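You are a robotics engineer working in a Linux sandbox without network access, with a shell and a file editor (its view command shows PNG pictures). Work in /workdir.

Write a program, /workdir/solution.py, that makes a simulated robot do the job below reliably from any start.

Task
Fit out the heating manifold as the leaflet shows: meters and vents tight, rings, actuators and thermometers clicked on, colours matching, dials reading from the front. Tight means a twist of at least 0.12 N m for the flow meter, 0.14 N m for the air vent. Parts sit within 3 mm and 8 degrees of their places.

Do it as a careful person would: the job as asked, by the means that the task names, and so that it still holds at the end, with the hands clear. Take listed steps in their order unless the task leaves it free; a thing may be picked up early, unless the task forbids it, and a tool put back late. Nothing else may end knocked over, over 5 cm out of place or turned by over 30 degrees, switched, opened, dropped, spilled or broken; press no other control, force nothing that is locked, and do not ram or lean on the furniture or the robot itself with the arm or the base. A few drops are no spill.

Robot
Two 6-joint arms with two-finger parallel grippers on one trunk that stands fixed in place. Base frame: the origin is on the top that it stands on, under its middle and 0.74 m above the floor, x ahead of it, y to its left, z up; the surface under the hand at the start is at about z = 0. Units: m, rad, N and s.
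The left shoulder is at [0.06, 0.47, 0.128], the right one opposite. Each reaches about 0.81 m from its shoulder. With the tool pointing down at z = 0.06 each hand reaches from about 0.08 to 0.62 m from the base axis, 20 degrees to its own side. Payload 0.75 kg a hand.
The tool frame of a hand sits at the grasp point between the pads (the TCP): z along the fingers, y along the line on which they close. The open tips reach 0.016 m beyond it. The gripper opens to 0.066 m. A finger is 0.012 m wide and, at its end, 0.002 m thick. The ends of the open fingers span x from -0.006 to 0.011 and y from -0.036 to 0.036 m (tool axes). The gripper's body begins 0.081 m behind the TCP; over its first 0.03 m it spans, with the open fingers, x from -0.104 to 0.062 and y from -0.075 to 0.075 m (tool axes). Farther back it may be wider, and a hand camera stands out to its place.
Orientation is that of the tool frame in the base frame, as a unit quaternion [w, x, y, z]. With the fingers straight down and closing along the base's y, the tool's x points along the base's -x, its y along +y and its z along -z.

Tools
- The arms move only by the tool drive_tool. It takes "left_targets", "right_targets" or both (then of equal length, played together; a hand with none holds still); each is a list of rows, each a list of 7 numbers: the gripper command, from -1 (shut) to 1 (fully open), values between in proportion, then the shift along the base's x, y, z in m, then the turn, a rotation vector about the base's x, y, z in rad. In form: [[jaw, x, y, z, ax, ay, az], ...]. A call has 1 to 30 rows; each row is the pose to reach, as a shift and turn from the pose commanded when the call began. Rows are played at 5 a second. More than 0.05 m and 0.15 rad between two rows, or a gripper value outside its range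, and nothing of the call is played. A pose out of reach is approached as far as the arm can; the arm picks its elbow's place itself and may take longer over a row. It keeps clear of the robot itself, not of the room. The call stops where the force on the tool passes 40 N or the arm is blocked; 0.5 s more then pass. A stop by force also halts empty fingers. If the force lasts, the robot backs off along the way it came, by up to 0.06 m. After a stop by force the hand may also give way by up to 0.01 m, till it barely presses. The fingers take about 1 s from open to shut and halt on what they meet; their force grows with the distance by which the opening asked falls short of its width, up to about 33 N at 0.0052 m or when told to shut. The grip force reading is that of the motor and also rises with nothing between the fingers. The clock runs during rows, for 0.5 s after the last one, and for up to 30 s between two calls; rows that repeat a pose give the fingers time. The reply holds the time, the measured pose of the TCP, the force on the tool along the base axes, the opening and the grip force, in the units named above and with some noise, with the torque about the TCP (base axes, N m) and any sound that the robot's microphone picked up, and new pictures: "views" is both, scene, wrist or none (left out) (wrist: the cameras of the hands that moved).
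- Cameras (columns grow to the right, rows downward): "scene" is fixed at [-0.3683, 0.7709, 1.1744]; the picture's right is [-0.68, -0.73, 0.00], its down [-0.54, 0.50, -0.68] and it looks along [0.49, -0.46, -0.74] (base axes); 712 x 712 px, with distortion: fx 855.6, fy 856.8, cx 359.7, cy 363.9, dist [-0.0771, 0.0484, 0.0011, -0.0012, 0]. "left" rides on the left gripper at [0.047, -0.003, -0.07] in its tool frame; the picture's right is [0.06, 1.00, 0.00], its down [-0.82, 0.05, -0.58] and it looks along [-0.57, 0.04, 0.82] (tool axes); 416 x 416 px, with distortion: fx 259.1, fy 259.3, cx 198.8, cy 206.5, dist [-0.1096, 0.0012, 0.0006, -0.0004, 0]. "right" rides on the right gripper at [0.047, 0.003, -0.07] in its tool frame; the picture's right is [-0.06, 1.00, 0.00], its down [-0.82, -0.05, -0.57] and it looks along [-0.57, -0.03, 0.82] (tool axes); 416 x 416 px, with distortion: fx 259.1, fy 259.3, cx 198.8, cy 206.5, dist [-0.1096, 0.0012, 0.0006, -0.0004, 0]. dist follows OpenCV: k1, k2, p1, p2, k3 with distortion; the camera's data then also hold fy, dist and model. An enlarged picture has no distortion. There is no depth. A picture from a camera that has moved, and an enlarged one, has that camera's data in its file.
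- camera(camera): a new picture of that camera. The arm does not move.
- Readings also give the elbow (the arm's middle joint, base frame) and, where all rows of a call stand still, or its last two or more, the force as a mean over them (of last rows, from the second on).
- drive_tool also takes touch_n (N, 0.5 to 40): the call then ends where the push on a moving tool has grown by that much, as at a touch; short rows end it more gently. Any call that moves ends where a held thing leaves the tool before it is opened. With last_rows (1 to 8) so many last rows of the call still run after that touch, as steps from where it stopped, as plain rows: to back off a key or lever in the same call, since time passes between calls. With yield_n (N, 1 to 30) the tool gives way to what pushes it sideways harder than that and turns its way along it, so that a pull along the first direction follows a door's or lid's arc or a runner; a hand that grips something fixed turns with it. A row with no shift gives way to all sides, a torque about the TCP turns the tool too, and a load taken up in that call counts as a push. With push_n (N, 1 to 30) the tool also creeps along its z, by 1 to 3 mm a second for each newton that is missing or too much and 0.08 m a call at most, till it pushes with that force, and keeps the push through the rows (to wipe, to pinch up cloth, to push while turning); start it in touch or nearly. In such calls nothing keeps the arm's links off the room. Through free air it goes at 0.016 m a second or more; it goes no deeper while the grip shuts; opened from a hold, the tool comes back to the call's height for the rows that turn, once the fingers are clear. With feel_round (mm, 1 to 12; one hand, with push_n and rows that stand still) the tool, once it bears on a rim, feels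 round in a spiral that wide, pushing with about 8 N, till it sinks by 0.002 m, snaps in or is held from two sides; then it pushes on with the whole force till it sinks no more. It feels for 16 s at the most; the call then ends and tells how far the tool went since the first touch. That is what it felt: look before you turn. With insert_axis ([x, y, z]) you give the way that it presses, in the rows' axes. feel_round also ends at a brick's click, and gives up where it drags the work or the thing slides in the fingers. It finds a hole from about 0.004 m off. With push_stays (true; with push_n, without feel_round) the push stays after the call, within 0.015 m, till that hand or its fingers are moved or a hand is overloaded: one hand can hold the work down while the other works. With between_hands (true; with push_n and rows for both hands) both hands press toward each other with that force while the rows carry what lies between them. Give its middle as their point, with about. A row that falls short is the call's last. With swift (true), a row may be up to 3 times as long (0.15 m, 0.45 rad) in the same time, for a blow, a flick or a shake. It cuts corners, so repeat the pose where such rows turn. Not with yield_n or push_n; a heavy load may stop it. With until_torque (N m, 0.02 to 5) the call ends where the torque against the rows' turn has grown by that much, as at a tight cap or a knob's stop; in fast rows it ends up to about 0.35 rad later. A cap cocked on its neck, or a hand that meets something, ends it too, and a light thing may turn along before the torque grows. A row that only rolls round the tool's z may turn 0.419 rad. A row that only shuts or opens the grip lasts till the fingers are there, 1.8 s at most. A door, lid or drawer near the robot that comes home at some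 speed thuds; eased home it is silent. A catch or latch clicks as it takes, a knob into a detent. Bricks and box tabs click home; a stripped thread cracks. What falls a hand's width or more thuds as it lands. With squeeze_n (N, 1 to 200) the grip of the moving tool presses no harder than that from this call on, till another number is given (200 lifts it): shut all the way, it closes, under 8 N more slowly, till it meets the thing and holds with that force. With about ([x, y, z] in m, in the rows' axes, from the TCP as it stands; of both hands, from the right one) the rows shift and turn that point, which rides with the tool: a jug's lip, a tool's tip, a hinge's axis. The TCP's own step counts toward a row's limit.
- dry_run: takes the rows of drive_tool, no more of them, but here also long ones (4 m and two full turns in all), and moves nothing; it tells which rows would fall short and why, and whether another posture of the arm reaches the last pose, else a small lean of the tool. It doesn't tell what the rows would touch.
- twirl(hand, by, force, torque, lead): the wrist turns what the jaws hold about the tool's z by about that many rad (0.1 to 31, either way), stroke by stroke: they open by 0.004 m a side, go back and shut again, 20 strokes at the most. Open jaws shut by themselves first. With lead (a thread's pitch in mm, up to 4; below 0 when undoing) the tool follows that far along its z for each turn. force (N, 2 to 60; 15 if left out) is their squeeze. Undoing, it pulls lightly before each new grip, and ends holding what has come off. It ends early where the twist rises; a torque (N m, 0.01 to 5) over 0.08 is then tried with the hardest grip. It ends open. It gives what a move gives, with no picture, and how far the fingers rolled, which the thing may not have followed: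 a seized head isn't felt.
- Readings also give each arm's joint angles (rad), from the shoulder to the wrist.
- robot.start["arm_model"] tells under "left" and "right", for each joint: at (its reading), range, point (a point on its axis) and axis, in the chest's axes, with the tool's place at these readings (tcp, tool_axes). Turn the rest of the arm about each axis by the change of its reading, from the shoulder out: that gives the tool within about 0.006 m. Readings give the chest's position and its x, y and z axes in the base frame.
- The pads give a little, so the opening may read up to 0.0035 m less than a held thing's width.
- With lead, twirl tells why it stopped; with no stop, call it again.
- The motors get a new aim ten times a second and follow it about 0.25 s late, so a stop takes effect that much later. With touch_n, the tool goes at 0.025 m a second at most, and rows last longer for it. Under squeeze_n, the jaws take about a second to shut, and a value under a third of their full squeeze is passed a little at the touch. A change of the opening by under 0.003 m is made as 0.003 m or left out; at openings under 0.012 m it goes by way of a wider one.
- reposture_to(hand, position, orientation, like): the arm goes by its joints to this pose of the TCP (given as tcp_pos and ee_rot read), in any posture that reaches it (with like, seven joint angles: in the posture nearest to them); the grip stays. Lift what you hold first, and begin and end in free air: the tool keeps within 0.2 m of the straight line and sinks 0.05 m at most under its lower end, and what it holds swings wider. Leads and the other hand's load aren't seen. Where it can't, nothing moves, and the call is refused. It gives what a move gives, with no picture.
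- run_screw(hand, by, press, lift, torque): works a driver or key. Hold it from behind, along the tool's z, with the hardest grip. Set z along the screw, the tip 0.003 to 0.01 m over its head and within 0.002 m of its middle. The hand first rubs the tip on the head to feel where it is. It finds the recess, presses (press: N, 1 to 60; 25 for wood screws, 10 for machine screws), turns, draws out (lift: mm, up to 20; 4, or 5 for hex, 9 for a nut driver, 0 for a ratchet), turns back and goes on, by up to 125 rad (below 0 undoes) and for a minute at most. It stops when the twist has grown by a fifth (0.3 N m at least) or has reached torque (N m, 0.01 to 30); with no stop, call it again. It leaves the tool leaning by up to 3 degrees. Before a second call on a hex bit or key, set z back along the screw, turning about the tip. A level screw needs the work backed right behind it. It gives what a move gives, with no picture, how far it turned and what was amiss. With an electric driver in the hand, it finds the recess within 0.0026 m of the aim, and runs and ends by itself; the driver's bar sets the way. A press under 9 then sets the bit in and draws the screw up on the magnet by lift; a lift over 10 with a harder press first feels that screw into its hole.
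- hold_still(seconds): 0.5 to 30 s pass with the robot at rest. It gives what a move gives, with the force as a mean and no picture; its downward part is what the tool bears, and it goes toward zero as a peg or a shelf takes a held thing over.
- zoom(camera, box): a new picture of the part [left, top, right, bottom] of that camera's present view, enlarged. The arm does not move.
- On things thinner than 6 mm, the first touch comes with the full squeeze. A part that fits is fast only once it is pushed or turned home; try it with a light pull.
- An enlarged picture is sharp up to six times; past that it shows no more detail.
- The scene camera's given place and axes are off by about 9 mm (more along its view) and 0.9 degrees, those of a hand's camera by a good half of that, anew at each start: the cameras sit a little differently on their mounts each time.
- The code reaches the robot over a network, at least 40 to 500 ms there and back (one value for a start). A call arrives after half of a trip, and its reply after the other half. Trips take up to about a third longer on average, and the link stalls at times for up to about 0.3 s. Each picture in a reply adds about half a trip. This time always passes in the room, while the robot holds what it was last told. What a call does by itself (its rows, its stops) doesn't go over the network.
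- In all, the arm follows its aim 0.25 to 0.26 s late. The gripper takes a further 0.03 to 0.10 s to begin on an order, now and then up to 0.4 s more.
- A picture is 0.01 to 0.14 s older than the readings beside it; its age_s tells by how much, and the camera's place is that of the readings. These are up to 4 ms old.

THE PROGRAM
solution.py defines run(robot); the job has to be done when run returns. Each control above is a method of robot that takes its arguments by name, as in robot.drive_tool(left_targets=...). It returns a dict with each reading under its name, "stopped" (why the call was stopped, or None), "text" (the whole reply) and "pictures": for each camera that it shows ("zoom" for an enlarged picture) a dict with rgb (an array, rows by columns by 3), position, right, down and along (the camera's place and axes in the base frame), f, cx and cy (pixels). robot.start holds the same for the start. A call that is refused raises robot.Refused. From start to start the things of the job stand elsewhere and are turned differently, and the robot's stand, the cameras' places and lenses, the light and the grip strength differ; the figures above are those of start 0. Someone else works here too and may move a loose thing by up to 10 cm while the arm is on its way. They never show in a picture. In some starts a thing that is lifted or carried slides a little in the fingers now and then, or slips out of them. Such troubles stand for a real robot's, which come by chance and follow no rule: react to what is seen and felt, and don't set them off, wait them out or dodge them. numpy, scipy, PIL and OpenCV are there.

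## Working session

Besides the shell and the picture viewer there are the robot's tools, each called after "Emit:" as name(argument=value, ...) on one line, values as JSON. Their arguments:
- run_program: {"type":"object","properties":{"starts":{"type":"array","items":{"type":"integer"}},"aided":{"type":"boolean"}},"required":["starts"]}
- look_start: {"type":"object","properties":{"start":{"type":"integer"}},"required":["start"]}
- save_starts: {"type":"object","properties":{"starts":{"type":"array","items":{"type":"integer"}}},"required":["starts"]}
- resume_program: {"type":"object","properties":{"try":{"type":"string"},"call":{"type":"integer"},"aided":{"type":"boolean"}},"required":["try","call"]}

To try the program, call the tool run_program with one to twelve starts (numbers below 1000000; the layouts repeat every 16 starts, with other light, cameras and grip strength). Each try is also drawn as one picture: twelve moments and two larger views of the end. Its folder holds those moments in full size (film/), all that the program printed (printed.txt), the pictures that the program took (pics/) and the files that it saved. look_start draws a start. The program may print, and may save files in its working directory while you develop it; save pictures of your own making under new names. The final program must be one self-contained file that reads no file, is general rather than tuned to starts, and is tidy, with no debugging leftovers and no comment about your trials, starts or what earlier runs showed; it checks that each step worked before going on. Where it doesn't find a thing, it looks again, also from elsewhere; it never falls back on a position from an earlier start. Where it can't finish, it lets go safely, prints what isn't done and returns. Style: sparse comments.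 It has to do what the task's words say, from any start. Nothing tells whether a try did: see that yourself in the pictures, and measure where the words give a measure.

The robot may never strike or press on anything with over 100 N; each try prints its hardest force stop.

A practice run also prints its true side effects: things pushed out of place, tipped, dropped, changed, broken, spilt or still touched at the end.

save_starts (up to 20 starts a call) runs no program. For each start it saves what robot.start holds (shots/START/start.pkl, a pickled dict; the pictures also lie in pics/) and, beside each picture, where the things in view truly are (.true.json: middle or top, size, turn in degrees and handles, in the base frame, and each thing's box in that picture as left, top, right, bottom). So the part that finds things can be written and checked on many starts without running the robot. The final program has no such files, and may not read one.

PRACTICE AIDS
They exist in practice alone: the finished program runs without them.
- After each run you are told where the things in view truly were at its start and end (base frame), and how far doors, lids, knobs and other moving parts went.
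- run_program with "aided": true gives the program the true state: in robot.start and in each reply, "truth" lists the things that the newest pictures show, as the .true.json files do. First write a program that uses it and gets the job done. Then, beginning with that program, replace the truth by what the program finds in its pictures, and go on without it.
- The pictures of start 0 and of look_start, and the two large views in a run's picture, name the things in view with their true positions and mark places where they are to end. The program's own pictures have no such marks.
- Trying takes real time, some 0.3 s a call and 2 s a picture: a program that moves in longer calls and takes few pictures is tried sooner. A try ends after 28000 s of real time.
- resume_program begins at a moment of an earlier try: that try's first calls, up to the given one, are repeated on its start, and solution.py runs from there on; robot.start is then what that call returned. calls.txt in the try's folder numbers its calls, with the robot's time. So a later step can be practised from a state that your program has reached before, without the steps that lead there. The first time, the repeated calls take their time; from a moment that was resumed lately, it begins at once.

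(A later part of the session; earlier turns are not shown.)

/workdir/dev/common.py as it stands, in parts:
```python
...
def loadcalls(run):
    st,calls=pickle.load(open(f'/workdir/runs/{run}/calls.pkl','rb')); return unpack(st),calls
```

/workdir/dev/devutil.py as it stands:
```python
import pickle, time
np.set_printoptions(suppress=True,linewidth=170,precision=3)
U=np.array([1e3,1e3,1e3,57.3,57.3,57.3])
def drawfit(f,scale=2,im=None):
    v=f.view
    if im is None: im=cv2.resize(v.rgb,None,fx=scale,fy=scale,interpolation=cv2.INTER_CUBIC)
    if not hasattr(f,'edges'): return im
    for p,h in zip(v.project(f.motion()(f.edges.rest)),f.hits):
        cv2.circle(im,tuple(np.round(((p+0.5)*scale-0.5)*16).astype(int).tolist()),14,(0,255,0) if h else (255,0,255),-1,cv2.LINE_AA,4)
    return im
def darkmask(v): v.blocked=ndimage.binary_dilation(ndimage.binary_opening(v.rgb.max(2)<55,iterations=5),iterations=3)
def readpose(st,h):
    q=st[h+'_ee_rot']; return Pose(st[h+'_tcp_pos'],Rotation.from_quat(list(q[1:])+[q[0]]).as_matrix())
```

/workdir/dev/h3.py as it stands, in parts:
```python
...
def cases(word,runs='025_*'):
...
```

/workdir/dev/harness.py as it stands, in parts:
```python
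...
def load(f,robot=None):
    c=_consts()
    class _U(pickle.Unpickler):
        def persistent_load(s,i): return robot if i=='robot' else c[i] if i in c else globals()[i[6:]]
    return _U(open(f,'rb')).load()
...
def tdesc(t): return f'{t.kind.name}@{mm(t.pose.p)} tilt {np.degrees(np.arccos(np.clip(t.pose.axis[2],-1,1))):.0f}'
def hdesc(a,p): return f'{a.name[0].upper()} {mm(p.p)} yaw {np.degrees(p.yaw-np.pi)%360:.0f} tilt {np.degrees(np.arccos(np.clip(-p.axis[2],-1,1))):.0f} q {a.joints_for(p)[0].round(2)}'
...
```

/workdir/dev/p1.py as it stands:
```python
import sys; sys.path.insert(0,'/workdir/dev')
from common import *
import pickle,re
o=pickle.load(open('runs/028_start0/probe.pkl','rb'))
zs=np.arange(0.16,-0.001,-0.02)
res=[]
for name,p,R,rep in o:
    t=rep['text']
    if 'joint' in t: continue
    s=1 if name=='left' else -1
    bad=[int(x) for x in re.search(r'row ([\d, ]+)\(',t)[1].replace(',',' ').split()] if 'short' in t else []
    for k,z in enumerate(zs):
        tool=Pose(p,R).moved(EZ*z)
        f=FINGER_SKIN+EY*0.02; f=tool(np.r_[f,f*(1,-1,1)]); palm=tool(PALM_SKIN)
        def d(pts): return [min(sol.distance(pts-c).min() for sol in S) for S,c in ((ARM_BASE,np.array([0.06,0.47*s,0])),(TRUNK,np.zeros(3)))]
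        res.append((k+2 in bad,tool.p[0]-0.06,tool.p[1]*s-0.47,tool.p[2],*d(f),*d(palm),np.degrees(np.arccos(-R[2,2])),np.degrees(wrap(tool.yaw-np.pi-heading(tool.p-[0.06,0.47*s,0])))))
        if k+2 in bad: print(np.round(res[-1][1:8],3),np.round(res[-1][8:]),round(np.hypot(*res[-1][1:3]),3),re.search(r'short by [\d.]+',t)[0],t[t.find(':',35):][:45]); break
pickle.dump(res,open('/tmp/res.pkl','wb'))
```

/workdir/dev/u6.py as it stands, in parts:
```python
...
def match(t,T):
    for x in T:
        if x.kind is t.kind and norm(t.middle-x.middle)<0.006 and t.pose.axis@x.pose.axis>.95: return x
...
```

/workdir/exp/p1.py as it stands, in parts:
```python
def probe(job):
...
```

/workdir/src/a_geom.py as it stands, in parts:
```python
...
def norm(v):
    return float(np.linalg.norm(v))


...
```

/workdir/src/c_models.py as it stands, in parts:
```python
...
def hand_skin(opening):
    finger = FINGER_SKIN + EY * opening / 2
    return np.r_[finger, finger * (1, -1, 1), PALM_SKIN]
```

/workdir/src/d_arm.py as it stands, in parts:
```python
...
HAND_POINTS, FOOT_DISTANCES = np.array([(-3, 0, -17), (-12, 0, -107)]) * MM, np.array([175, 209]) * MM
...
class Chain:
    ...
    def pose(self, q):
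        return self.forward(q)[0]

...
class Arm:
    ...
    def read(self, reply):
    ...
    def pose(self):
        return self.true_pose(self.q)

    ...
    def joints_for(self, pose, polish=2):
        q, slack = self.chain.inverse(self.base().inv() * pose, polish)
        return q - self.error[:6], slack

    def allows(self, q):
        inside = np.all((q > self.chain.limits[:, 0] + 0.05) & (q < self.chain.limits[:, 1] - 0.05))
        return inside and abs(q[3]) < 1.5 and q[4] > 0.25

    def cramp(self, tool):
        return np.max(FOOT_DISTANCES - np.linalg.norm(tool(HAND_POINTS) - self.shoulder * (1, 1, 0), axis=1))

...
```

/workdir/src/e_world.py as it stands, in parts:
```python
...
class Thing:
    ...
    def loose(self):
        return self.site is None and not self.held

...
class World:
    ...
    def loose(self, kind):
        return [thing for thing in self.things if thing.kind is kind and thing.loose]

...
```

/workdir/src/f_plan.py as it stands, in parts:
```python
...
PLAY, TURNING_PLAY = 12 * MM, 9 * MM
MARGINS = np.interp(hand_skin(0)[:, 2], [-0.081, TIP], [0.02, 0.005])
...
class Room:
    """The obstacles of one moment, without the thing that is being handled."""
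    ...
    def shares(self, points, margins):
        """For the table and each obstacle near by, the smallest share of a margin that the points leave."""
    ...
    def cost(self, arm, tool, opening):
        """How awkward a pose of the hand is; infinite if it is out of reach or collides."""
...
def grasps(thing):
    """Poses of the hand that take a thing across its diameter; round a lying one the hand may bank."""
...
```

```bash
cd /workdir; dev/lg 027_start1 866 900 XXX 220; echo; dev/lg 034_start1009 933 970 XXX 260; cat dev/common.py; cat dev/cases.py; cat dev/k4.py; cat exp/p1.py
```

```text
[869 1137s]    site True 84.6 82/0.88 TRUE[-2.3  0.1  0.8] tilt 0 z 0.09
[869 1137s] -- fasten
[869 1137s] done lock collar for green
[869 1137s] ===== lock collar for yellow real 1226
[869 1137s] -- fetch
[869 1137s] choose lock collar@[162.5 447.4  -0.6] tilt 0 L [167.1 447.4  18.9] yaw 0 tilt 11 q [ 0.04 -0.32  2.71 -0.03  0.97  0.06]
[871 1144s]    sight False 0/0.00 cam change [-0.1  0.   0.1  0.   0.   0. ] local [0. 0. 0.]
[875 1149s]    settle 3.1 of 2.0 in 3
[879 1153s]    settle 1.1 of 1.1 in 3
[880 1154s]    shut 23.7
[881 1155s] -- deliver
[884 1160s]    hold ['163/0.71', '164/0.73'] change [ 0.1  0.2 -0.1 -0.  -0.  -0. ] slant 11.6 w 23.7 TRUE[-1.   0.3  2.6] tilt 1 z 0.145
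[884 1160s]    insert [338.5  30.   84. ] L [338.2  24.5 104.1] yaw 270 tilt 12 q [ 1.02  0.78  0.79 -0.15  1.74 -0.54]
[888 1166s]    settle 2.7 of 0.9 in 3
[890 1169s]    bear 3 miss [-0.  -0.2 -4.5] F [0.4 0.3 2.3] origin z 110.5
[892 1172s]    bear 4 miss [ 0.3  0.4 -0.8] F [  8.4 -10.2   8.9] origin z 83.2
[893 1174s]    bear 0 miss [-0.2 -0.2  2.2] F [-6.4  8.9 -3.6] origin z 85.4
[897 1176s]    site True 83.4 49/0.92 TRUE[-1.2  0.8  2.2] tilt 0 z 0.09
[897 1176s] -- fasten
[897 1176s] done lock collar for yellow
[897 1176s] ===== adapter ring for yellow real 1264
[897 1176s] -- fetch
[897 1176s] choose adapter ring@[ 150.6 -191.9   -0.5] tilt 0 R [ 148.1 -191.9   19. ] yaw 180 tilt 0 q [ 1.2   0.09  2.21  0.06  0.85 -1.93]

[934 1126s]    site True 83.9 104/0.92 TRUE[-4.1  0.9  0.6] tilt 0 z 0.09
[934 1126s] -- fasten
[934 1126s] done lock collar for orange
[934 1126s] ===== lock collar for green real 1134
[934 1126s] -- fetch
[935 1126s]    permits True cramp 20.2 L [158.3 340.1  18.8] yaw 315 tilt 11 q [ 0.8  -0.26  2.65 -0.04  0.96  0.03] every row is in reach
[935 1126s] choose lock collar@[155.1 343.4  -0.7] tilt 0 L [158.3 340.1  18.8] yaw 315 tilt 11 q [ 0.8  -0.26  2.65 -0.04  0.96  0.03]
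[939 1138s]    sight False 11/0.85 cam change [0. 0. 0. 0. 0. 0.] local [0. 0. 0.]
[940 1138s]    permits True cramp 18.7 L [159.  338.5  18.6] yaw 315 tilt 11 q [ 0.8  -0.25  2.65 -0.04  0.95  0.04] every row is in reach
[941 1140s]    settle 1.2 of 2.0 in 0
[942 1141s]    settle 0.6 of 1.1 in 0
[943 1142s]    shut 23.5
[944 1144s] -- deliver
[947 1150s]    hold ['152/0.68', '161/0.70'] change [ 0.   0.3 -0.2 -0.  -0.   0. ] slant 11.5 w 23.5 TRUE[-2.5 -0.5  3.3] tilt 0 z 0.148
[947 1150s]    insert [355.6 -34.6  84. ] L [350.1 -34.4 103.1] yaw 180 tilt 12 q [ 1.1   0.71  0.93 -0.21  1.42 -2.  ]
[950 1154s]    settle 0.8 of 0.9 in 2
[952 1157s]    bear 3 miss [-0.8 -0.4 -0.6] F [ 1.5 -3.4  2.8] origin z 114.3
[954 1160s]    bear 4 miss [-0.7  0.  -0.7] F [-1.4  5.1 -0.3] origin z 83.2
[955 1161s]    bear 0 miss [-0.  -0.1 -0.4] F [ 1.7 -3.5 -1.8] origin z 82.8
[959 1164s]    site True 86.2 58/0.71 TRUE[-2.8 -0.3 -0.8] tilt 0 z 0.09
[959 1164s] -- fasten
[959 1164s] done lock collar for green
[959 1164s] ===== lock collar for yellow real 1173
[959 1164s] -- fetch
[959 1164s]    lose lock collar@[176.8 436.8  -0.6] tilt 0
[959 1164s] PRINT Trying again after: no lock collar can be taken
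[959 1164s] MISHAP w 37.5 L [348.8 -34.  129.4] yaw 179 tilt 11 q [ 1.1   0.7   0.85 -0.21  1.51 -2.03]
[960 1166s]    bear 0 miss [ 1.  -1.4 -0.6] F [ 4.4 -9.2  0.3] 
[962 1168s] -- fetch
[962 1168s] search [('lock collar', 1)]
[966 1178s]    sight False 0/0.00 cam change [ 0.   0.4 -0.2  0.   0.   0. ] local [0. 0. 0.]
[966 1178s]    found lock collar@[176.2 436.7  -0.7] tilt 0 view 966 range 0.28
[966 1178s] searched, missing []
[966 1178s]    lose lock collar@[176.2 436.7  -0.7] tilt 0
[966 1178s] PRINT Trying again after: no lock collar can be taken
[966 1178s] MISHAP w 66.0 L [244.2 376.6 172.5] yaw 84 tilt 11 q [ 0.15 -0.53  2.27  0.16  1.41  1.61]
[967 1180s]    bear 0 miss [-0.4 -1.   0. ] F [ 1.3 -0.6 -0.3] 
[969 1182s] -- fetch
[969 1182s] search [('lock collar', 1)]
import sys,pickle,json,glob,time; sys.path.insert(0,'/workdir/dev')
for _f in sorted(glob.glob('/workdir/src/[a-y]_*.py')): exec(compile(open(_f).read(),_f,'exec'))
from sheet import sheet
exec(open('/workdir/dev/devutil.py').read())
def loadpic(base):
    p=json.load(open(base+'.json')); p['rgb']=cv2.imread(base+'.png')[:,:,::-1].copy(); return p
exec(open('/workdir/dev/harness.py').read())
def loadcalls(run):
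    st,calls=pickle.load(open(f'/workdir/runs/{run}/calls.pkl','rb')); return unpack(st),calls
exec(open('/workdir/dev/common.py').read())
import os,re
Arm.permits=lambda a,tool,op: a.cramp(tool)<0.01
def fixw(w):
    w.__dict__.setdefault('shunned',[]); w.shunned=[]; w.letdowns=[]; w.__dict__.setdefault('lost',{k:([w.last_seen[k]] if k in w.__dict__.get('last_seen',{}) else []) for k in KINDS}); return w
def cks(r): return sorted(int(f.split('_')[-1][:-4]) for f in glob.glob(f'/workdir/runs/{r}/ck_*.pkl'))
def stuck(pat):
    """(run, call, job, site, thing) for each first 'cannot be taken' of a thing that had been found"""
    for f in sorted(glob.glob(f'/workdir/runs/{pat}*/log.txt')):
        r=f.split('/')[-2]; L=open(f).read().split('\n'); seen=[]
        for i,l in enumerate(L):
            if 'can be taken' not in l or ' lose ' not in L[i-1]: continue
            m=re.search(r'\[(\d+) .*lose (.*?)@\[(.*?)\] tilt (\d+)',L[i-1]); p=np.array(m[3].split(),float)/1000
            if any(norm(p-q)<0.015 for q in seen): continue
            seen.append(p); n=int(m[1])
            job=load(f'/workdir/runs/{r}/ck_{max(c for c in cks(r) if c<=n)}.pkl')
            w=job.world
            if not any(norm(t.pose.p-p)<0.004 for t in w.things):
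                c=max(c for c in (int(os.path.basename(g)[:-4]) for g in glob.glob(f'/workdir/runs/{r}/v/*[0-9].pkl')) if c<=n)
                w,view,hand=load(f'/workdir/runs/{r}/v/{c}.pkl'); w.survey(view,hand); job.world=w
            t=min(w.things,key=lambda t:norm(t.pose.p-p))
            if norm(t.pose.p-p)>0.004: print('??',r,n); continue
            yield r,n,job,next(s for s in fixw(w).sites if s.kind is t.kind and not s.done),t
def topview(job,t,size=330,span=0.36):
    w=job.world; eye=t.middle+EZ*3; g=(np.arange(size)/size-0.5)*span
    pts=np.stack(np.meshgrid(-g,-g,indexing='ij'),-1).reshape(-1,2); d=np.c_[pts,np.full(len(pts),-3.0)]; d/=np.linalg.norm(d,axis=1)[:,None]
    depth,stuff,own=cast(w.bodies()+w.robot,eye,d)
    im=np.array([c[1] for c in COLOURS.values()],np.uint8)[stuff].reshape(size,size,3).copy()
    cv2.circle(im,(size//2,size//2),int(0.045/span*size),(0,255,0),1); return im
exec(open('/workdir/dev/cases.py').read())
for r,c in (('027_start9',954),('027_start14',1048),('029_start30',1140),('029_start20',2284),('029_start26',1536),('029_start26',1517)):
    c=min(x for x in cks(r) if x>=c); job=load(f'runs/{r}/ck_{c}.pkl'); fixw(job.world)
    site=next(s for s in job.world.sites if not s.done and job.world.loose(s.kind)); site.mishaps=0
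    for k in range(3):
        t=time.time(); a,g,th=job.choose(site); plan=Plan(job.world,job.arms,th,site); hold=g.inv()*th.pose
        c2,tool=plan.onto_site(a,hold)
        if c2==np.inf: c2,tool=plan.onto_table(a,hold)
        print(r,tdesc(th),hdesc(a,g),'bank %.2f cramp %.0f cost %.1f'%(g.R[2,1],1000*a.cramp(a.joints_for(g)[0]),plan.room.cost(a,g,plan.opening)),'-> %.1f'%c2,tdesc(Thing(th.kind,tool*hold)),round(time.time()-t,1)); job.world.shunned.append(g)
def probe(job):
    out=[]; rng=np.random.default_rng(int(job.arms[0].reading.p[0]*1e5))
    for arm in job.arms:
        arm.anchor()
        azimuth = heading(arm.pose.p - arm.shoulder) * np.sign(arm.shoulder[1])
        arm.follow([job.rest_pose(arm, azimuth), job.rest_pose(arm)], jaw=0.04)
    for arm in job.arms:
        n=0
        while n<220:
            if n<160:
                r,az=rng.uniform(0.11,0.25),rng.uniform(-1.7,1.7)
                p=arm.shoulder*(1,1,0)+rot(EZ*az)@(r,0,0.02)
            else:
                r,a=rng.uniform(0.07,0.2),rng.uniform(-0.2,1.7)*np.sign(arm.shoulder[1])
                p=rot(EZ*a)@(r,0,0.02); az=heading(p-arm.shoulder)
            tool=hand_pose(p,az+rng.uniform(-2.7,2.7),rng.choice([0,0,0,0.2,-0.2,0.45,-0.45,0.7,-0.7]))
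            if not arm.reaches(tool): continue
            n+=1
            zs=np.arange(0.16,-0.001,-0.02)
            mid=hand_pose(arm.shoulder*(1,1,0)+rot(EZ*az)@(0.3,0,0.2),az)
            rows=[[arm.jaw]+floats(Pose(t.p,t.R).minus(Pose(arm.reading.p,arm.aim))) for t in [mid]+[tool.moved(EZ*z) for z in zs]]
            try: rep=job.robot.dry_run(**{arm.name+'_targets':rows})
            except job.robot.Refused as e: rep={'text':'REFUSED '+str(e)}
            out.append((arm.name,tool.p,tool.R,{k:v for k,v in rep.items() if k!='pictures'}))
    pickle.dump(out,open('probe.pkl','wb'))
def run(robot): devrun(robot,probe)
```

```bash
cd /workdir; export OMP_NUM_THREADS=1 OPENBLAS_NUM_THREADS=1; cat > dev/k8.py <<'E'
exec(open('/workdir/dev/cases.py').read())
st,calls=loadcalls('027_start1')
for n,name,kw,r in calls:
    if 869<=n<=881: print(n,name,r.get('left_tcp_pos'),r.get('stopped'),[l for l in r.get('text','').split('\n') if not re.match(r'(left|right|chest|t:)',l)][:4])
for r,c in (('034_start1009',959),):
    job=load(f'runs/{r}/ck_{c}.pkl'); w=job.world
    site=next(s for s in w.sites if not s.done and w.loose(s.kind)); t=w.loose(site.kind)[0]; a=job.arms[0]
    print(tdesc(t),a.shoulder,norm((t.pose.p-a.shoulder)[:2]))
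    room=Room(w,t)
    rows=[]
    for g in grasps(t):
        q,sl=a.joints_for(g,0)
        rows.append((a.cramp(g),hdesc(a,g),a.allows(q),room.shares(g(hand_skin(t.kind.width+PLAY)),MARGINS).min(),room.cost(a,g,t.kind.width+PLAY),FOOT_DISTANCES - np.linalg.norm(g(HAND_POINTS) - a.shoulder * (1, 1, 0), axis=1)))
    for x in sorted(rows,key=lambda x:x[0])[:40]: print(x)
    print(a.chain.limits)
E
python dev/k8.py
```

```text
869 camera None None ['taken']
870 drive_tool [0.1868, 0.4698, 0.0459] None []
871 camera None None ['taken']
872 drive_tool [0.1877, 0.4681, 0.032] None []
873 drive_tool [0.187, 0.468, 0.0307] None []
874 drive_tool [0.1868, 0.4678, 0.0294] None []
875 drive_tool [0.1867, 0.4677, 0.0293] None []
876 drive_tool [0.1866, 0.4677, 0.029] None []
877 drive_tool [0.1865, 0.4677, 0.029] None []
878 drive_tool [0.1877, 0.468, 0.0194] None []
879 drive_tool [0.1875, 0.468, 0.0194] None []
880 drive_tool [0.1874, 0.468, 0.019] None []
881 drive_tool [0.1865, 0.4685, 0.029] None []
lock collar@[176.8 436.8  -0.6] tilt 0 [0.055 0.441 0.129] 0.1222043062331341
(np.float64(0.028951981138761546), 'L [184.9 436.8  16. ] yaw 0 tilt 40 q [ 0.04  0.12  2.44 -0.03  1.29  0.05]', np.True_, np.float64(-0.2902985934704425), inf, array([ 0.029, -0.018]))
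(np.float64(0.029412861502766535), 'L [184.7 434.8  16. ] yaw 345 tilt 40 q [ 0.17  0.12  2.45 -0.11  1.28 -0.02]', np.True_, np.float64(-0.09639321100432668), inf, array([ 0.029, -0.017]))
(np.float64(0.029708991205899427), 'L [184.7 438.9  16. ] yaw 15 tilt 40 q [-0.1   0.12  2.45  0.06  1.28  0.12]', np.True_, np.float64(-0.09639321100432668), inf, array([ 0.03 , -0.016]))
(np.float64(0.031071510014270026), 'L [183.8 432.8  16. ] yaw 330 tilt 40 q [ 0.31  0.1   2.47 -0.19  1.27 -0.09]', np.True_, np.float64(-0.09639321100432668), inf, array([ 0.031, -0.012]))
(np.float64(0.03165075846067), 'L [183.8 440.9  16. ] yaw 30 tilt 40 q [-0.24  0.1   2.48  0.14  1.26  0.19]', np.True_, np.float64(-0.09639321100432668), inf, array([ 0.032, -0.011]))
(np.float64(0.03240116281416622), 'L [183.5 436.8  17.9] yaw 0 tilt 26 q [ 0.04 -0.1   2.57 -0.03  1.12  0.05]', np.True_, np.float64(0.09193372680948789), inf, array([ 0.032, -0.007]))
(np.float64(0.03245559671550721), 'L [182.3 436.8  19.7] yaw 180 tilt 50 q [ 0.04  0.24  2.37 -0.02  1.41 -3.09]', np.False_, np.float64(0.13181139647786277), inf, array([ 0.032, -0.015]))
(np.float64(0.032772571816660906), 'L [183.3 435.1  17.9] yaw 345 tilt 26 q [ 0.15 -0.1   2.57 -0.1   1.12 -0.05]', np.True_, np.float64(0.09193372680948789), inf, array([ 0.033, -0.006]))
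(np.float64(0.032820560172128144), 'L [182.1 435.4  19.7] yaw 165 tilt 50 q [ 0.18  0.23  2.38 -0.11  1.4   3.13]', np.False_, np.float64(0.13181139647786277), inf, array([ 0.033, -0.014]))
(np.float64(0.03301110479338676), 'L [183.3 438.6  17.9] yaw 15 tilt 26 q [-0.07 -0.1   2.58  0.05  1.12  0.16]', np.True_, np.float64(0.09193372680948789), inf, array([ 0.033, -0.005]))
(np.float64(0.03305494501583617), 'L [182.1 438.2  19.7] yaw 195 tilt 50 q [-0.11  0.23  2.38  0.06  1.4  -3.03]', np.False_, np.float64(0.13181139647786277), inf, array([ 0.033, -0.013]))
(np.float64(0.03385420669038558), 'L [182.6 431.1  16. ] yaw 315 tilt 40 q [ 0.45  0.08  2.51 -0.27  1.24 -0.15]', np.True_, np.float64(-0.36372343103367244), inf, array([ 0.034, -0.005]))
(np.float64(0.034107507451343944), 'L [182.6 433.5  17.9] yaw 330 tilt 26 q [ 0.27 -0.11  2.59 -0.17  1.11 -0.15]', np.True_, np.float64(0.09193372680948789), inf, array([ 0.034, -0.002]))
(np.float64(0.03413219390446637), 'L [181.5 434.1  19.7] yaw 150 tilt 50 q [ 0.33  0.22  2.4  -0.2   1.39  3.08]', np.False_, np.float64(0.13181139647786277), inf, array([ 0.034, -0.01 ]))
(np.float64(0.034573062982413305), 'L [182.6 440.2  17.9] yaw 30 tilt 26 q [-0.19 -0.12  2.6   0.12  1.11  0.26]', np.True_, np.float64(0.09193372680948789), inf, array([ 0.035, -0.001]))
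(np.float64(0.03458957251333361), 'L [181.5 439.6  19.7] yaw 210 tilt 50 q [-0.26  0.22  2.41  0.15  1.38 -2.98]', np.True_, np.float64(0.13181139647786277), inf, array([ 0.035, -0.009]))
(np.float64(0.03469033352238257), 'L [182.6 442.6  16. ] yaw 45 tilt 40 q [-0.38  0.07  2.52  0.22  1.23  0.25]', np.True_, np.float64(-0.22092817952889254), inf, array([ 0.035, -0.003]))
(np.float64(0.03528758012298172), 'L [181.1 436.8  20.6] yaw 180 tilt 40 q [ 0.04  0.1   2.45 -0.03  1.3  -3.09]', np.False_, np.float64(0.18706257138025734), inf, array([ 0.035, -0.007]))
(np.float64(0.03557910079186674), 'L [181.  435.7  20.6] yaw 165 tilt 40 q [ 0.17  0.09  2.46 -0.11  1.29  3.12]', np.False_, np.float64(0.18706257138025734), inf, array([ 0.036, -0.006]))
(np.float64(0.035766246432766186), 'L [181.  437.9  20.6] yaw 195 tilt 40 q [-0.1   0.09  2.46  0.06  1.29 -3.02]', np.False_, np.float64(0.18706257138025664), inf, array([ 0.036, -0.006]))
(np.float64(0.03632612239856539), 'L [180.7 433.   19.7] yaw 135 tilt 50 q [ 0.48  0.2   2.44 -0.29  1.36  3.03]', np.False_, np.float64(-0.0694702176354204), inf, array([ 0.036, -0.003]))
(np.float64(0.036340906507335236), 'L [181.6 432.1  17.9] yaw 315 tilt 26 q [ 0.38 -0.14  2.62 -0.24  1.09 -0.25]', np.True_, np.float64(-0.14016481523898283), inf, array([0.036, 0.003]))
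(np.float64(0.036625637558034246), 'L [180.5 434.7  20.6] yaw 150 tilt 40 q [ 0.31  0.08  2.48 -0.19  1.28  3.05]', np.False_, np.float64(0.18706257138025734), inf, array([ 0.037, -0.003]))
(np.float64(0.036983679084801796), 'L [180.7 440.7  19.7] yaw 225 tilt 50 q [-0.41  0.19  2.45  0.24  1.35 -2.93]', np.True_, np.float64(-0.0694702176354204), inf, array([ 0.037, -0.001]))
(np.float64(0.03699014512554594), 'L [180.5 439.   20.6] yaw 210 tilt 40 q [-0.24  0.07  2.49  0.14  1.27 -2.95]', np.True_, np.float64(0.18706257138025734), inf, array([ 0.037, -0.002]))
(np.float64(0.03701041735859867), 'L [181.6 441.6  17.9] yaw 45 tilt 26 q [-0.3  -0.15  2.63  0.19  1.09  0.36]', np.True_, np.float64(-0.14016481523898283), inf, array([0.037, 0.005]))
(np.float64(0.03735537095025973), 'L [181.5 436.8  18.9] yaw 0 tilt 11 q [ 0.04 -0.32  2.71 -0.03  0.96  0.06]', np.True_, np.float64(0.30460030979403974), inf, array([0.037, 0.008]))
(np.float64(0.03760597677389249), 'L [181.3 435.6  18.9] yaw 345 tilt 11 q [ 0.11 -0.33  2.71 -0.08  0.96 -0.1 ]', np.True_, np.float64(0.30460030979403974), inf, array([0.038, 0.009]))
(np.float64(0.037632429183029725), 'L [180.9 429.8  16. ] yaw 300 tilt 40 q [ 0.59  0.04  2.56 -0.36  1.21 -0.21]', np.True_, np.float64(-0.44999796912759404), inf, array([0.038, 0.005]))
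(np.float64(0.03776682131333836), 'L [181.3 438.   18.9] yaw 15 tilt 11 q [-0.03 -0.33  2.71  0.02  0.96  0.22]', np.True_, np.float64(0.30460030979403974), inf, array([0.038, 0.009]))
(np.float64(0.03837202448815061), 'L [179.9 433.8  20.6] yaw 135 tilt 40 q [ 0.45  0.05  2.52 -0.28  1.25  2.98]', np.True_, np.float64(-0.220928179528887), inf, array([0.038, 0.003]))
(np.float64(0.0385050781856264), 'L [180.8 434.5  18.9] yaw 330 tilt 11 q [ 0.18 -0.34  2.72 -0.12  0.96 -0.26]', np.True_, np.float64(0.018044344760427544), inf, array([0.039, 0.011]))
(np.float64(0.038685557308397484), 'L [180.9 443.8  16. ] yaw 60 tilt 40 q [-0.52  0.04  2.57  0.31  1.2   0.31]', np.True_, np.float64(-0.44999796912759404), inf, array([0.039, 0.008]))
(np.float64(0.03881802844072971), 'L [180.8 439.2  18.9] yaw 30 tilt 11 q [-0.09 -0.34  2.72  0.06  0.96  0.39]', np.True_, np.float64(-0.19260045746304771), inf, array([0.039, 0.012]))
(np.float64(0.03889441611339764), 'L [179.9 439.8  20.6] yaw 225 tilt 40 q [-0.37  0.05  2.53  0.23  1.25 -2.88]', np.True_, np.float64(-0.2958335318877115), inf, array([0.039, 0.004]))
(np.float64(0.03929110302343147), 'L [179.6 432.1  19.7] yaw 120 tilt 50 q [ 0.63  0.17  2.5  -0.38  1.32  2.98]', np.True_, np.float64(-0.14182051135741475), inf, array([0.039, 0.006]))
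(np.float64(0.03936026017354366), 'L [180.2 431.1  17.9] yaw 300 tilt 26 q [ 0.49 -0.18  2.66 -0.31  1.07 -0.35]', np.True_, np.float64(-0.469664253757936), inf, array([0.039, 0.011]))
(np.float64(0.04000346710500116), 'L [180.1 433.6  18.9] yaw 315 tilt 11 q [ 0.25 -0.36  2.74 -0.17  0.95 -0.43]', np.True_, np.float64(-0.830070263614225), inf, array([0.04 , 0.015]))
(np.float64(0.04011458469777501), 'L [179.6 441.5  19.7] yaw 240 tilt 50 q [-0.56  0.16  2.51  0.33  1.31 -2.89]', np.True_, np.float64(-0.14182051135741475), inf, array([0.04 , 0.009]))
(np.float64(0.040199062896911414), 'L [180.2 442.6  17.9] yaw 60 tilt 26 q [-0.41 -0.19  2.67  0.26  1.06  0.46]', np.True_, np.float64(-0.610486741732208), inf, array([0.04 , 0.013]))
[[-3.054  3.054]
 [-1.815  1.222]
 [ 0.035  3.107]
 [-3.054  3.054]
 [-1.833  2.199]
 [-3.054  3.054]]
```

```bash
cd /workdir; ls runs | tr '\n' ' '; echo; ls old; ls dev | tr '\n' ' '; grep -h "permits" runs/034*/log.txt | awk '{r=$4; c=int(($6+100)/5)*5-100; n[c" "r]++} END{for(k in n) print k,n[k]}' | sort -n | tr '\n' ';'; echo; grep -h "permits False" runs/034*/log.txt | cut -c1-260 | shuf -n 12 --random-source=/workdir/solution.py; find . -name "probe*.pkl"
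```

```text
002_start13 003_start13 004_start13 005_start13 005_start15 005_start8 006_start0 007_start0 008_start0 009_start0 010_start0 011_start0 012_start0 013_start0 014_start0 015_start0 016_start0 017_start0 018_start0 019_start0 020_start1 020_start11 020_start14 020_start2 020_start6 020_start9 021_start0 021_start11 022_start0 023_start0 023_start11 024_start0 025_start0 025_start11 025_start3 025_start6 026_start11 027_start0 027_start1 027_start10 027_start12 027_start13 027_start14 027_start2 027_start4 027_start5 027_start7 027_start8 027_start9 028_start0 029_start18 029_start19 029_start20 029_start21 029_start22 029_start23 029_start25 029_start26 029_start27 029_start28 029_start30 029_start31 034_start1001 034_start1002 034_start1003 034_start1004 034_start1005 034_start1006 034_start1007 034_start1008 034_start1009 034_start1010 034_start1011 034_start1012 
src_025
src_027
src_029
src_ctx2
a2.py a3.py a4.py a5.py aims.py ba0.pkl c1.py c2.py cam0.py camposes13.pkl camposes15.pkl camposes8.pkl cases.py common.py d1.py d2.py data.py devutil.py dials.pkl dr.py engine0.py fitgen.py fitgen2.py fitman.py fitman2.py furn.pkl h1.py h2.py h3.py h4.py h5.py h6.py harness.py hdr0.py j1.py j2.py j3.py k1.py k2.py k3.py k4.py k5.py k6.py k7.py k8.py lc.py lg m1.py m2.py m3.py man1.py manposes.pkl manq.pkl p1.py p2.py p3.py pics.py plot.py r1.py s1.py sheet.py show.py sub.py t1.py t10.py t11.py t12.py t13.py t14.py t15.py t16.py t17.py t18.py t2.py t3.py t4.py t5.py t6.py t7.py t8.py t9.py tones.pkl u1.py u2.py u3.py u4.py u5.py u6.py u7.py u8.py u9.py -400 False 5;-395 False 3;-390 False 2;-390 True 5;-385 False 22;-385 True 6;-380 False 40;-380 True 15;-375 False 23;-375 True 9;-370 False 13;-370 True 3;-365 False 26;-365 True 3;-360 False 26;-360 True 4;-355 False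 49;-355 True 2;-350 False 49;-345 False 84;-345 True 9;-340 False 94;-340 True 15;-335 False 73;-335 True 14;-330 False 73;-330 True 18;-325 False 97;-325 True 25;-320 False 78;-320 True 10;-315 False 59;-315 True 25;-310 False 36;-310 True 6;-305 False 27;-305 True 3;-300 False 8;-295 False 6;-290 False 5;-285 False 8;-280 False 5;-280 True 4;-275 False 8;-270 False 10;-270 True 6;-265 False 7;-265 True 2;-260 False 13;-255 False 5;-255 True 4;-250 False 3;-250 True 4;-245 False 2;-245 True 4;-240 False 4;-240 True 1;-235 False 1;-235 True 1;-230 True 1;-210 True 5;-205 True 3;-195 True 4;-185 True 3;-155 True 1;-100 True 2;-25 True 7;-20 True 9;-15 True 15;-10 True 4;-5 True 7;0 True 8;0 {'way': 12;5 False 18;5 True 1;10 True 4;15 True 4;20 True 1;25 True 2;
[1144 1273s]    permits False cramp -325.5 L [142.4 -39.4  44.5] yaw 15 tilt 0 q [1.41 0.64 1.23 0.04 1.28 1.7 ] left hand would fall short: row 10, 11, 12, 13, 14 (row 10: the arm would meet the other arm; short by 0.079 m
[555 774s]    permits False cramp -352.6 R [121.   41.6  46.2] yaw 60 tilt 11 q [1.4  0.82 0.92 0.04 1.62 0.28] right hand would fall short: row 11, 12, 13, 14 (row 11: the arm would meet the other arm; short by 0.013 m an
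[674 1055s]    permits False cramp -343.0 R [141.9  21.4  46.4] yaw 30 tilt 0 q [ 1.44  0.68  1.17 -0.02  1.3   0.95] right hand would fall short: row 12, 13, 14 (row 12: the arm would meet the other arm; short by 0.084 m and 0.
[935 1217s]    permits False cramp -334.5 R [120.1  42.4  19.2] yaw 90 tilt 0 q [ 1.43  0.68  1.24 -0.03  1.23 -0.14] right hand would fall short: row 11, 12, 13, 14 (row 11: the arm would meet the other arm; short by 0.019 m an
[581 723s]    permits False cramp -367.1 R [122.2  58.8  46.5] yaw 330 tilt 0 q [1.43 0.82 0.87 0.06 1.46 1.98] right hand would fall short: row 10, 11, 12, 13, 14 (row 10: the arm would meet the other arm; short by 0.022 
[1177 1309s]    permits False cramp -336.4 L [143.3 -41.9  44.3] yaw 330 tilt 0 q [1.41 0.65 1.21 0.04 1.29 0.91] left hand would fall short: row 12, 13, 14 (row 12: the arm would meet the other arm; short by 0.069 m and 0.0
[554 691s]    permits False cramp -277.5 R [162.4   1.1  46.7] yaw 15 tilt 0 q [1.34 0.45 1.56 0.08 1.14 1.16] right hand would fall short: row 11, 12, 13, 14 (row 11: the arm would meet the other arm; short by 0.025 m an
[553 691s]    permits False cramp -263.7 R [160.2   0.7  48.1] yaw 60 tilt 11 q [ 1.38  0.35  1.75 -0.01  0.88  0.47] right hand would fall short: row 11, 12, 13, 14 (row 11: the arm would meet the other arm; short by 0.062 m an
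[562 691s]    permits False cramp -331.5 R [101.1  39.6  47.9] yaw 285 tilt 11 q [ 1.49  0.78  1.   -0.09  1.59  2.85] right hand would fall short: row 12, 13, 14 (row 12: the arm would meet the other arm; short by 0.102 m and 0.
[635 1013s]    permits False cramp -325.9 R [140.   20.3  47.9] yaw 90 tilt 11 q [ 1.43  0.54  1.42  0.02  0.99 -0.12] right hand would fall short: row 10, 11, 12, 13, 14 (row 10: the arm would meet the other arm; short by 0.046 
[796 1042s]    permits False cramp -322.9 R [122.8  38.5  46.7] yaw 330 tilt 0 q [ 1.42  0.64  1.23 -0.03  1.29  1.94] right hand would fall short: row 12, 13, 14 (row 12: the arm would meet the other arm; short by 0.099 m and 0.
[1239 1538s]    permits False cramp -347.5 L [142.6 -42.8  45.1] yaw 330 tilt 11 q [1.37 0.76 1.04 0.11 1.5  0.79] left hand would fall short: row 12, 13, 14 (row 12: the arm would meet the other arm; short by 0.062 m and 0.0
./runs/028_start0/probe.pkl
```

```bash
cd /workdir; export OMP_NUM_THREADS=1 OPENBLAS_NUM_THREADS=1; cat > dev/k9.py <<'E'
exec(open('/workdir/dev/cases.py').read())
import collections
C=collections.Counter(); ex={}
for r in sorted(glob.glob('/workdir/runs/034*')):
    st,calls=loadcalls(r.split('/')[-1])
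    for n,name,kw,rep in calls:
        if name=='dry_run':
            t=rep['text'] if isinstance(rep,dict) else str(rep)
            k=re.sub(r'[-\d.]+','#',t); k=re.sub(r'(#, )+','',k); C[k]+=1; ex[k]=t
for k,v in C.most_common(): print(v,ex[k][:400])
P=pickle.load(open('/workdir/runs/028_start0/probe.pkl','rb'))
C=collections.Counter()
for name,p,R,rep in P:
    for m in re.findall(r'row \d+: ([^;]*)',rep['text']): C[m]+=1
print(C); print(P[0][3].keys())
E
python dev/k9.py;  grep -H "permits" runs/034*/log.txt | awk '$6>-30' | grep False | cut -c1-250
```

```text
360 right hand would fall short: row 12, 13, 14 (row 12: the arm would meet the other arm; short by 0.09 m and 0.105 rad; no clear posture reaches the last pose from here)
252 right hand would fall short: row 12, 13, 14 (row 12: the arm would meet the other arm; short by 0.095 m and 0.209 rad; no clear posture reaches the last pose from here; it does with the tool turned by [0.279, 0.436, 0.087] rad about the base axes)
230 every row is in reach
172 left hand would fall short: row 14 (row 14: the arm would meet the other arm; short by 0.068 m and 0.017 rad; another posture of the arm reaches the last pose)
91 right hand would fall short: row 11, 12, 13, 14 (row 11: the arm would meet the other arm; short by 0.031 m and 0.035 rad; another posture of the arm reaches the last pose)
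46 left hand would fall short: row 12, 13, 14 (row 12: the arm would meet the other arm; short by 0.068 m and 0.017 rad; no clear posture reaches the last pose from here; it does with the tool turned by [0.157, 0.489, -0.052] rad about the base axes)
45 left hand would fall short: row 12, 13, 14 (row 12: the arm would meet the other arm; short by 0.095 m and 0.0 rad; no clear posture reaches the last pose from here)
25 right hand would fall short: row 10, 11, 12, 13, 14 (row 10: joint 6 at its end (1 is at the shoulder); short by 0.039 m and 1.728 rad; no clear posture reaches the last pose from here; it does with the tool turned by [0.367, 0.367, -0.07] rad about the base axes)
18 right hand would fall short: row 13, 14 (row 13: the arm would meet the robot's body; short by 0.02 m and 0.0 rad; no clear posture reaches the last pose from here; it does with the tool turned by [-0.14, 0.105, 0.192] rad about the base axes)
5 right hand would fall short: row 10, 11, 12, 13, 14 (row 10: joint 6 at its end (1 is at the shoulder); short by 0.036 m and 1.571 rad; no clear posture reaches the last pose from here)
4 right hand would fall short: row 9, 10, 11, 12, 13, 14 (row 9: joint 6 at its end (1 is at the shoulder); short by 0.035 m and 1.623 rad; another posture of the arm reaches the last pose)
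4 left hand would fall short: row 10, 11, 12, 13, 14 (row 10: joint 6 at its end (1 is at the shoulder); short by 0.036 m and 1.484 rad; another posture of the arm reaches the last pose)
4 left hand would fall short: row 10, 11, 12, 13, 14 (row 10: joint 6 at its end (1 is at the shoulder); short by 0.039 m and 1.676 rad; no clear posture reaches the last pose from here; it does with the tool turned by [0.017, 0.524, 0.017] rad about the base axes)
2 left hand would fall short: row 12, 13, 14 (row 12: the arm is stretched; short by 0.079 m and 4.712 rad; another posture of the arm reaches the last pose)
1 right hand would fall short: row 11, 12, 13, 14 (row 11: the arm is stretched; short by 0.103 m and 4.276 rad; no clear posture reaches the last pose from here)
1 left hand would fall short: row 11, 12, 13, 14 (row 11: joint 6 at its end (1 is at the shoulder); short by 0.052 m and 2.077 rad; no clear posture reaches the last pose from here)
1 left hand would fall short: row 12, 13, 14 (row 12: the arm is stretched; short by 0.064 m and 3.665 rad; no clear posture reaches the last pose from here; it does with the tool turned by [0.0, -0.262, 0.017] rad about the base axes)
Counter({"the arm would meet the robot's body": 118, 'joint 6 at its end (1 is at the shoulder)': 103, 'joint 5 at its end (1 is at the shoulder)': 2})
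dict_keys(['stopped', 'text', 'every row is in reach'])
runs/034_start1006/log.txt:[1167 1657s]    permits False cramp 6.4 R [ 159.6 -360.6   29.1] yaw 325 tilt 11 q [ 0.6  -0.36  2.68  0.25  0.88  1.05] right hand would fall short: row 14 (row 14: the arm would meet the robot's body; short by 0.021 m and
runs/034_start1006/log.txt:[1168 1657s]    permits False cramp 6.7 R [ 158.2 -359.6   29.7] yaw 325 tilt 0 q [ 0.84 -0.41  2.7   0.01  0.83  1.45] right hand would fall short: row 14 (row 14: the arm would meet the robot's body; short by 0.019 m and 
runs/034_start1006/log.txt:[1177 1657s]    permits False cramp 5.4 R [ 164.4 -364.    28. ] yaw 325 tilt 26 q [ 0.35 -0.2   2.63  0.43  1.01  0.67] right hand would fall short: row 14 (row 14: the arm would meet the robot's body; short by 0.019 m and
runs/034_start1006/log.txt:[1178 1657s]    permits False cramp 7.7 R [ 154.1 -356.8   29.7] yaw 145 tilt 0 q [ 0.88 -0.42  2.71  0.    0.83 -1.66] right hand would fall short: row 14 (row 14: the arm would meet the robot's body; short by 0.019 m and 
runs/034_start1006/log.txt:[1179 1657s]    permits False cramp 7.0 R [ 156.8 -358.6   30.1] yaw 325 tilt 11 q [ 1.1  -0.4   2.71 -0.25  0.86  1.87] right hand would fall short: row 14 (row 14: the arm would meet the robot's body; short by 0.022 m and
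runs/034_start1006/log.txt:[1180 1657s]    permits False cramp 7.1 R [ 155.6 -357.8   30.1] yaw 145 tilt 11 q [ 0.63 -0.37  2.69  0.25  0.88 -2.06] right hand would fall short: row 14 (row 14: the arm would meet the robot's body; short by 0.018 m and
runs/034_start1006/log.txt:[1181 1657s]    permits False cramp 8.3 R [ 152.8 -355.8   29.1] yaw 145 tilt 11 q [ 1.13 -0.39  2.71 -0.25  0.86 -1.23] right hand would fall short: row 14 (row 14: the arm would meet the robot's body; short by 0.025 m and
runs/034_start1006/log.txt:[1183 1657s]    permits False cramp 5.2 R [ 166.2 -365.3   26.6] yaw 325 tilt 40 q [ 0.18 -0.01  2.57  0.53  1.16  0.44] right hand would fall short: row 14 (row 14: the arm would meet the robot's body; short by 0.012 m and
runs/034_start1006/log.txt:[1184 1657s]    permits False cramp 5.7 R [ 161.7 -362.1   29.9] yaw 145 tilt 40 q [ 0.2  -0.04  2.58  0.54  1.16 -2.69] right hand would fall short: row 14 (row 14: the arm would meet the robot's body; short by 0.016 m and
runs/034_start1006/log.txt:[1195 1674s]    permits False cramp 5.8 R [ 162.9 -363.5   29.4] yaw 145 tilt 50 q [ 0.12  0.1   2.53  0.57  1.26 -2.8 ] right hand would fall short: row 13, 14 (row 13: the arm would meet the robot's body; short by 0.02 m 
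runs/034_start1006/log.txt:[1196 1674s]    permits False cramp 7.1 R [ 157.9 -360.    29.9] yaw 325 tilt 0 q [ 0.85 -0.41  2.71  0.01  0.83  1.45] right hand would fall short: row 14 (row 14: the arm would meet the robot's body; short by 0.043 m and 
runs/034_start1006/log.txt:[1197 1674s]    permits False cramp 6.8 R [ 159.3 -361.    29.3] yaw 325 tilt 11 q [ 0.6  -0.36  2.69  0.25  0.88  1.05] right hand would fall short: row 14 (row 14: the arm would meet the robot's body; short by 0.045 m and
runs/034_start1006/log.txt:[1200 1674s]    permits False cramp 5.8 R [ 164.1 -364.4   28.2] yaw 325 tilt 26 q [ 0.35 -0.21  2.63  0.43  1.01  0.67] right hand would fall short: row 14 (row 14: the arm would meet the robot's body; short by 0.043 m and
runs/034_start1006/log.txt:[1201 1674s]    permits False cramp 8.1 R [ 153.8 -357.2   29.9] yaw 145 tilt 0 q [ 0.88 -0.42  2.71  0.    0.83 -1.66] right hand would fall short: row 13, 14 (row 13: the arm would meet the robot's body; short by 0.016 m 
runs/034_start1006/log.txt:[1202 1674s]    permits False cramp 7.5 R [ 156.5 -359.    30.3] yaw 325 tilt 11 q [ 1.1  -0.4   2.71 -0.25  0.86  1.87] right hand would fall short: row 14 (row 14: the arm would meet the robot's body; short by 0.044 m and
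runs/034_start1006/log.txt:[1204 1674s]    permits False cramp 5.6 R [ 165.9 -365.7   26.8] yaw 325 tilt 40 q [ 0.18 -0.01  2.57  0.53  1.16  0.44] right hand would fall short: row 14 (row 14: the arm would meet the robot's body; short by 0.049 m and
runs/034_start1006/log.txt:[1205 1674s]    permits False cramp 6.1 R [ 161.4 -362.5   30. ] yaw 145 tilt 40 q [ 0.2  -0.04  2.58  0.53  1.16 -2.69] right hand would fall short: row 13, 14 (row 13: the arm would meet the robot's body; short by 0.017 m
runs/034_start1006/log.txt:[1208 1674s]    permits False cramp 5.8 R [ 162.9 -363.5   29.4] yaw 145 tilt 50 q [ 0.12  0.1   2.53  0.57  1.26 -2.8 ] right hand would fall short: row 13, 14 (row 13: the arm would meet the robot's body; short by 0.02 m 
```

```bash
cd /workdir; export OMP_NUM_THREADS=1 OPENBLAS_NUM_THREADS=1; cat dev/p2.py dev/p3.py | head -70; python -c "import matplotlib; print(matplotlib.__version__)"; cat dev/plot.py | head -30
```

```text
exec(open('/workdir/dev/common.py').read())
import re
from scipy.optimize import least_squares
o=pickle.load(open('runs/028_start0/probe.pkl','rb'))
zs=np.arange(0.16,-0.001,-0.02)
P=[];Rs=[];Y=[]
for name,p,R,rep in o:
    t=rep['text']
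    if 'joint' in t: continue
    s=1 if name=='left' else -1
    if norm((p-[0.06,0.47*s,0])[:2])>0.26: continue
    bad=[int(x) for x in re.search(r'row ([\d, ]+)\(',t)[1].replace(',',' ').split()] if 'short' in t else []
    z=zs[bad[0]-2]+float(re.search(r'short by ([\d.]+)',t)[1]) if bad else 0.003
    P.append(p+EZ*z-[0.06,0.47*s,0]); Rs.append(R); Y.append(bool(bad))
P,Rs,Y=map(np.array,(P,Rs,Y)); print(len(Y),Y.sum())
def clear(x,n):
    ds=[]
    for k in range(n):
        a=x[3+4*k:7+4*k]
        for s in (-1,1):
            c=P+Rs@(a[:3]*[1,s,1])
            ds.append(np.hypot(np.maximum(np.hypot(c[:,0]-x[2],c[:,1])-x[1],0),c[:,2]-x[0])-a[3])
    return np.min(ds,0)
for n in (1,2,3):
    best=None
    for seed in range(25):
        rng=np.random.default_rng(seed)
        x0=np.r_[0.0,rng.uniform(0,.05),0,np.ravel([[rng.uniform(-.03,.03),rng.uniform(0,.04),rng.uniform(-.14,0.01),0.14] for k in range(n)])]
        def f(x): d=clear(x,n); return np.where(Y,d,np.minimum(d,0))*1000
        r=least_squares(f,x0,loss='soft_l1',x_scale=0.01)
        if best is None or r.cost<best.cost: best=r
    d=clear(best.x,n); print(n,round(best.cost,1),(best.x*1000).round(1),'rms',(d[Y].std()*1000).round(1),'worst bad',np.sort(d[Y])[[0,1,2,-3,-2,-1]].round(3),'worst ok',np.sort(d[~Y])[:4].round(3))
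import sys; sys.path.insert(0,'/workdir/dev')
from common import *
import pickle,re
o=pickle.load(open('runs/028_start0/probe.pkl','rb'))
img=np.full((900,1300,3),255,np.uint8)
for name,p,R,rep in o:
    t=rep['text']
    if 'joint' in t: continue
    s=1 if name=='left' else -1
    d=p-[0.06,0.47*s,0]
    if norm(d[:2])>0.26: continue
    bad=[int(x) for x in re.search(r'row ([\d, ]+)\(',t)[1].replace(',',' ').split()] if 'short' in t else []
    col=(0,0,220) if bad else (0,150,0)
    c=np.array([650-d[1]*2400,800-d[0]*2400])
    cv2.circle(img,tuple(c.astype(int)),5,col,-1)
    b=-R[:,2]*0.03; cv2.line(img,tuple(c.astype(int)),tuple((c+[-b[1]*2400,-b[0]*2400]).astype(int)),col,3)
    b=R[:,0]*0.008; cv2.line(img,tuple(c.astype(int)),tuple((c+[-b[1]*2400,-b[0]*2400]).astype(int)),(0,0,0),1)
for r in (0.108,0.15,0.175,0.2): cv2.circle(img,(650,800),int(r*2400),(180,180,180),1)
cv2.imwrite('v/a.png',img)
import numpy as np,cv2
COL=[(200,0,0),(0,140,0),(0,0,220),(200,120,0),(150,0,150),(0,150,150)]
def plot(panels,out='/workdir/v/a.png',W=1400,H=230):
    ims=[]
    for title,series in panels:
        im=np.full((H,W,3),255,np.uint8); X=np.concatenate([s[0] for s in series]); Y=np.concatenate([s[1] for s in series])
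        x0,x1,y0,y1=X.min(),X.max(),Y.min(),Y.max()+1e-9
        f=lambda x,y:(int(50+(x-x0)/(x1-x0)*(W-60)),int(H-18-(y-y0)/(y1-y0)*(H-36)))
        for y in np.linspace(y0,y1,5): cv2.line(im,f(x0,y),f(x1,y),(220,220,220)); cv2.putText(im,'%.3g'%y,(2,f(x0,y)[1]+4),0,.4,(0,0,0))
        for x in np.linspace(x0,x1,9): cv2.putText(im,'%.4g'%x,(f(x,y0)[0]-20,H-3),0,.4,(0,0,0))
        for s,c in zip(series,COL):
            p=[f(x,y) for x,y in zip(s[0],s[1])]
            if len(s)<3:
                for a,b in zip(p,p[1:]): cv2.line(im,a,b,c,1,cv2.LINE_AA)
            for a in p: cv2.circle(im,a,2,c,-1)
        cv2.putText(im,title,(60,13),0,.5,(0,0,0)); ims.append(im)
    cv2.imwrite(out,np.vstack(ims)[:,:,::-1])Traceback (most recent call last):
  File "<string>", line 1, in <module>
    import matplotlib; print(matplotlib.__version__)
    ^^^^^^^^^^^^^^^^^
ModuleNotFoundError: No module named 'matplotlib'
```

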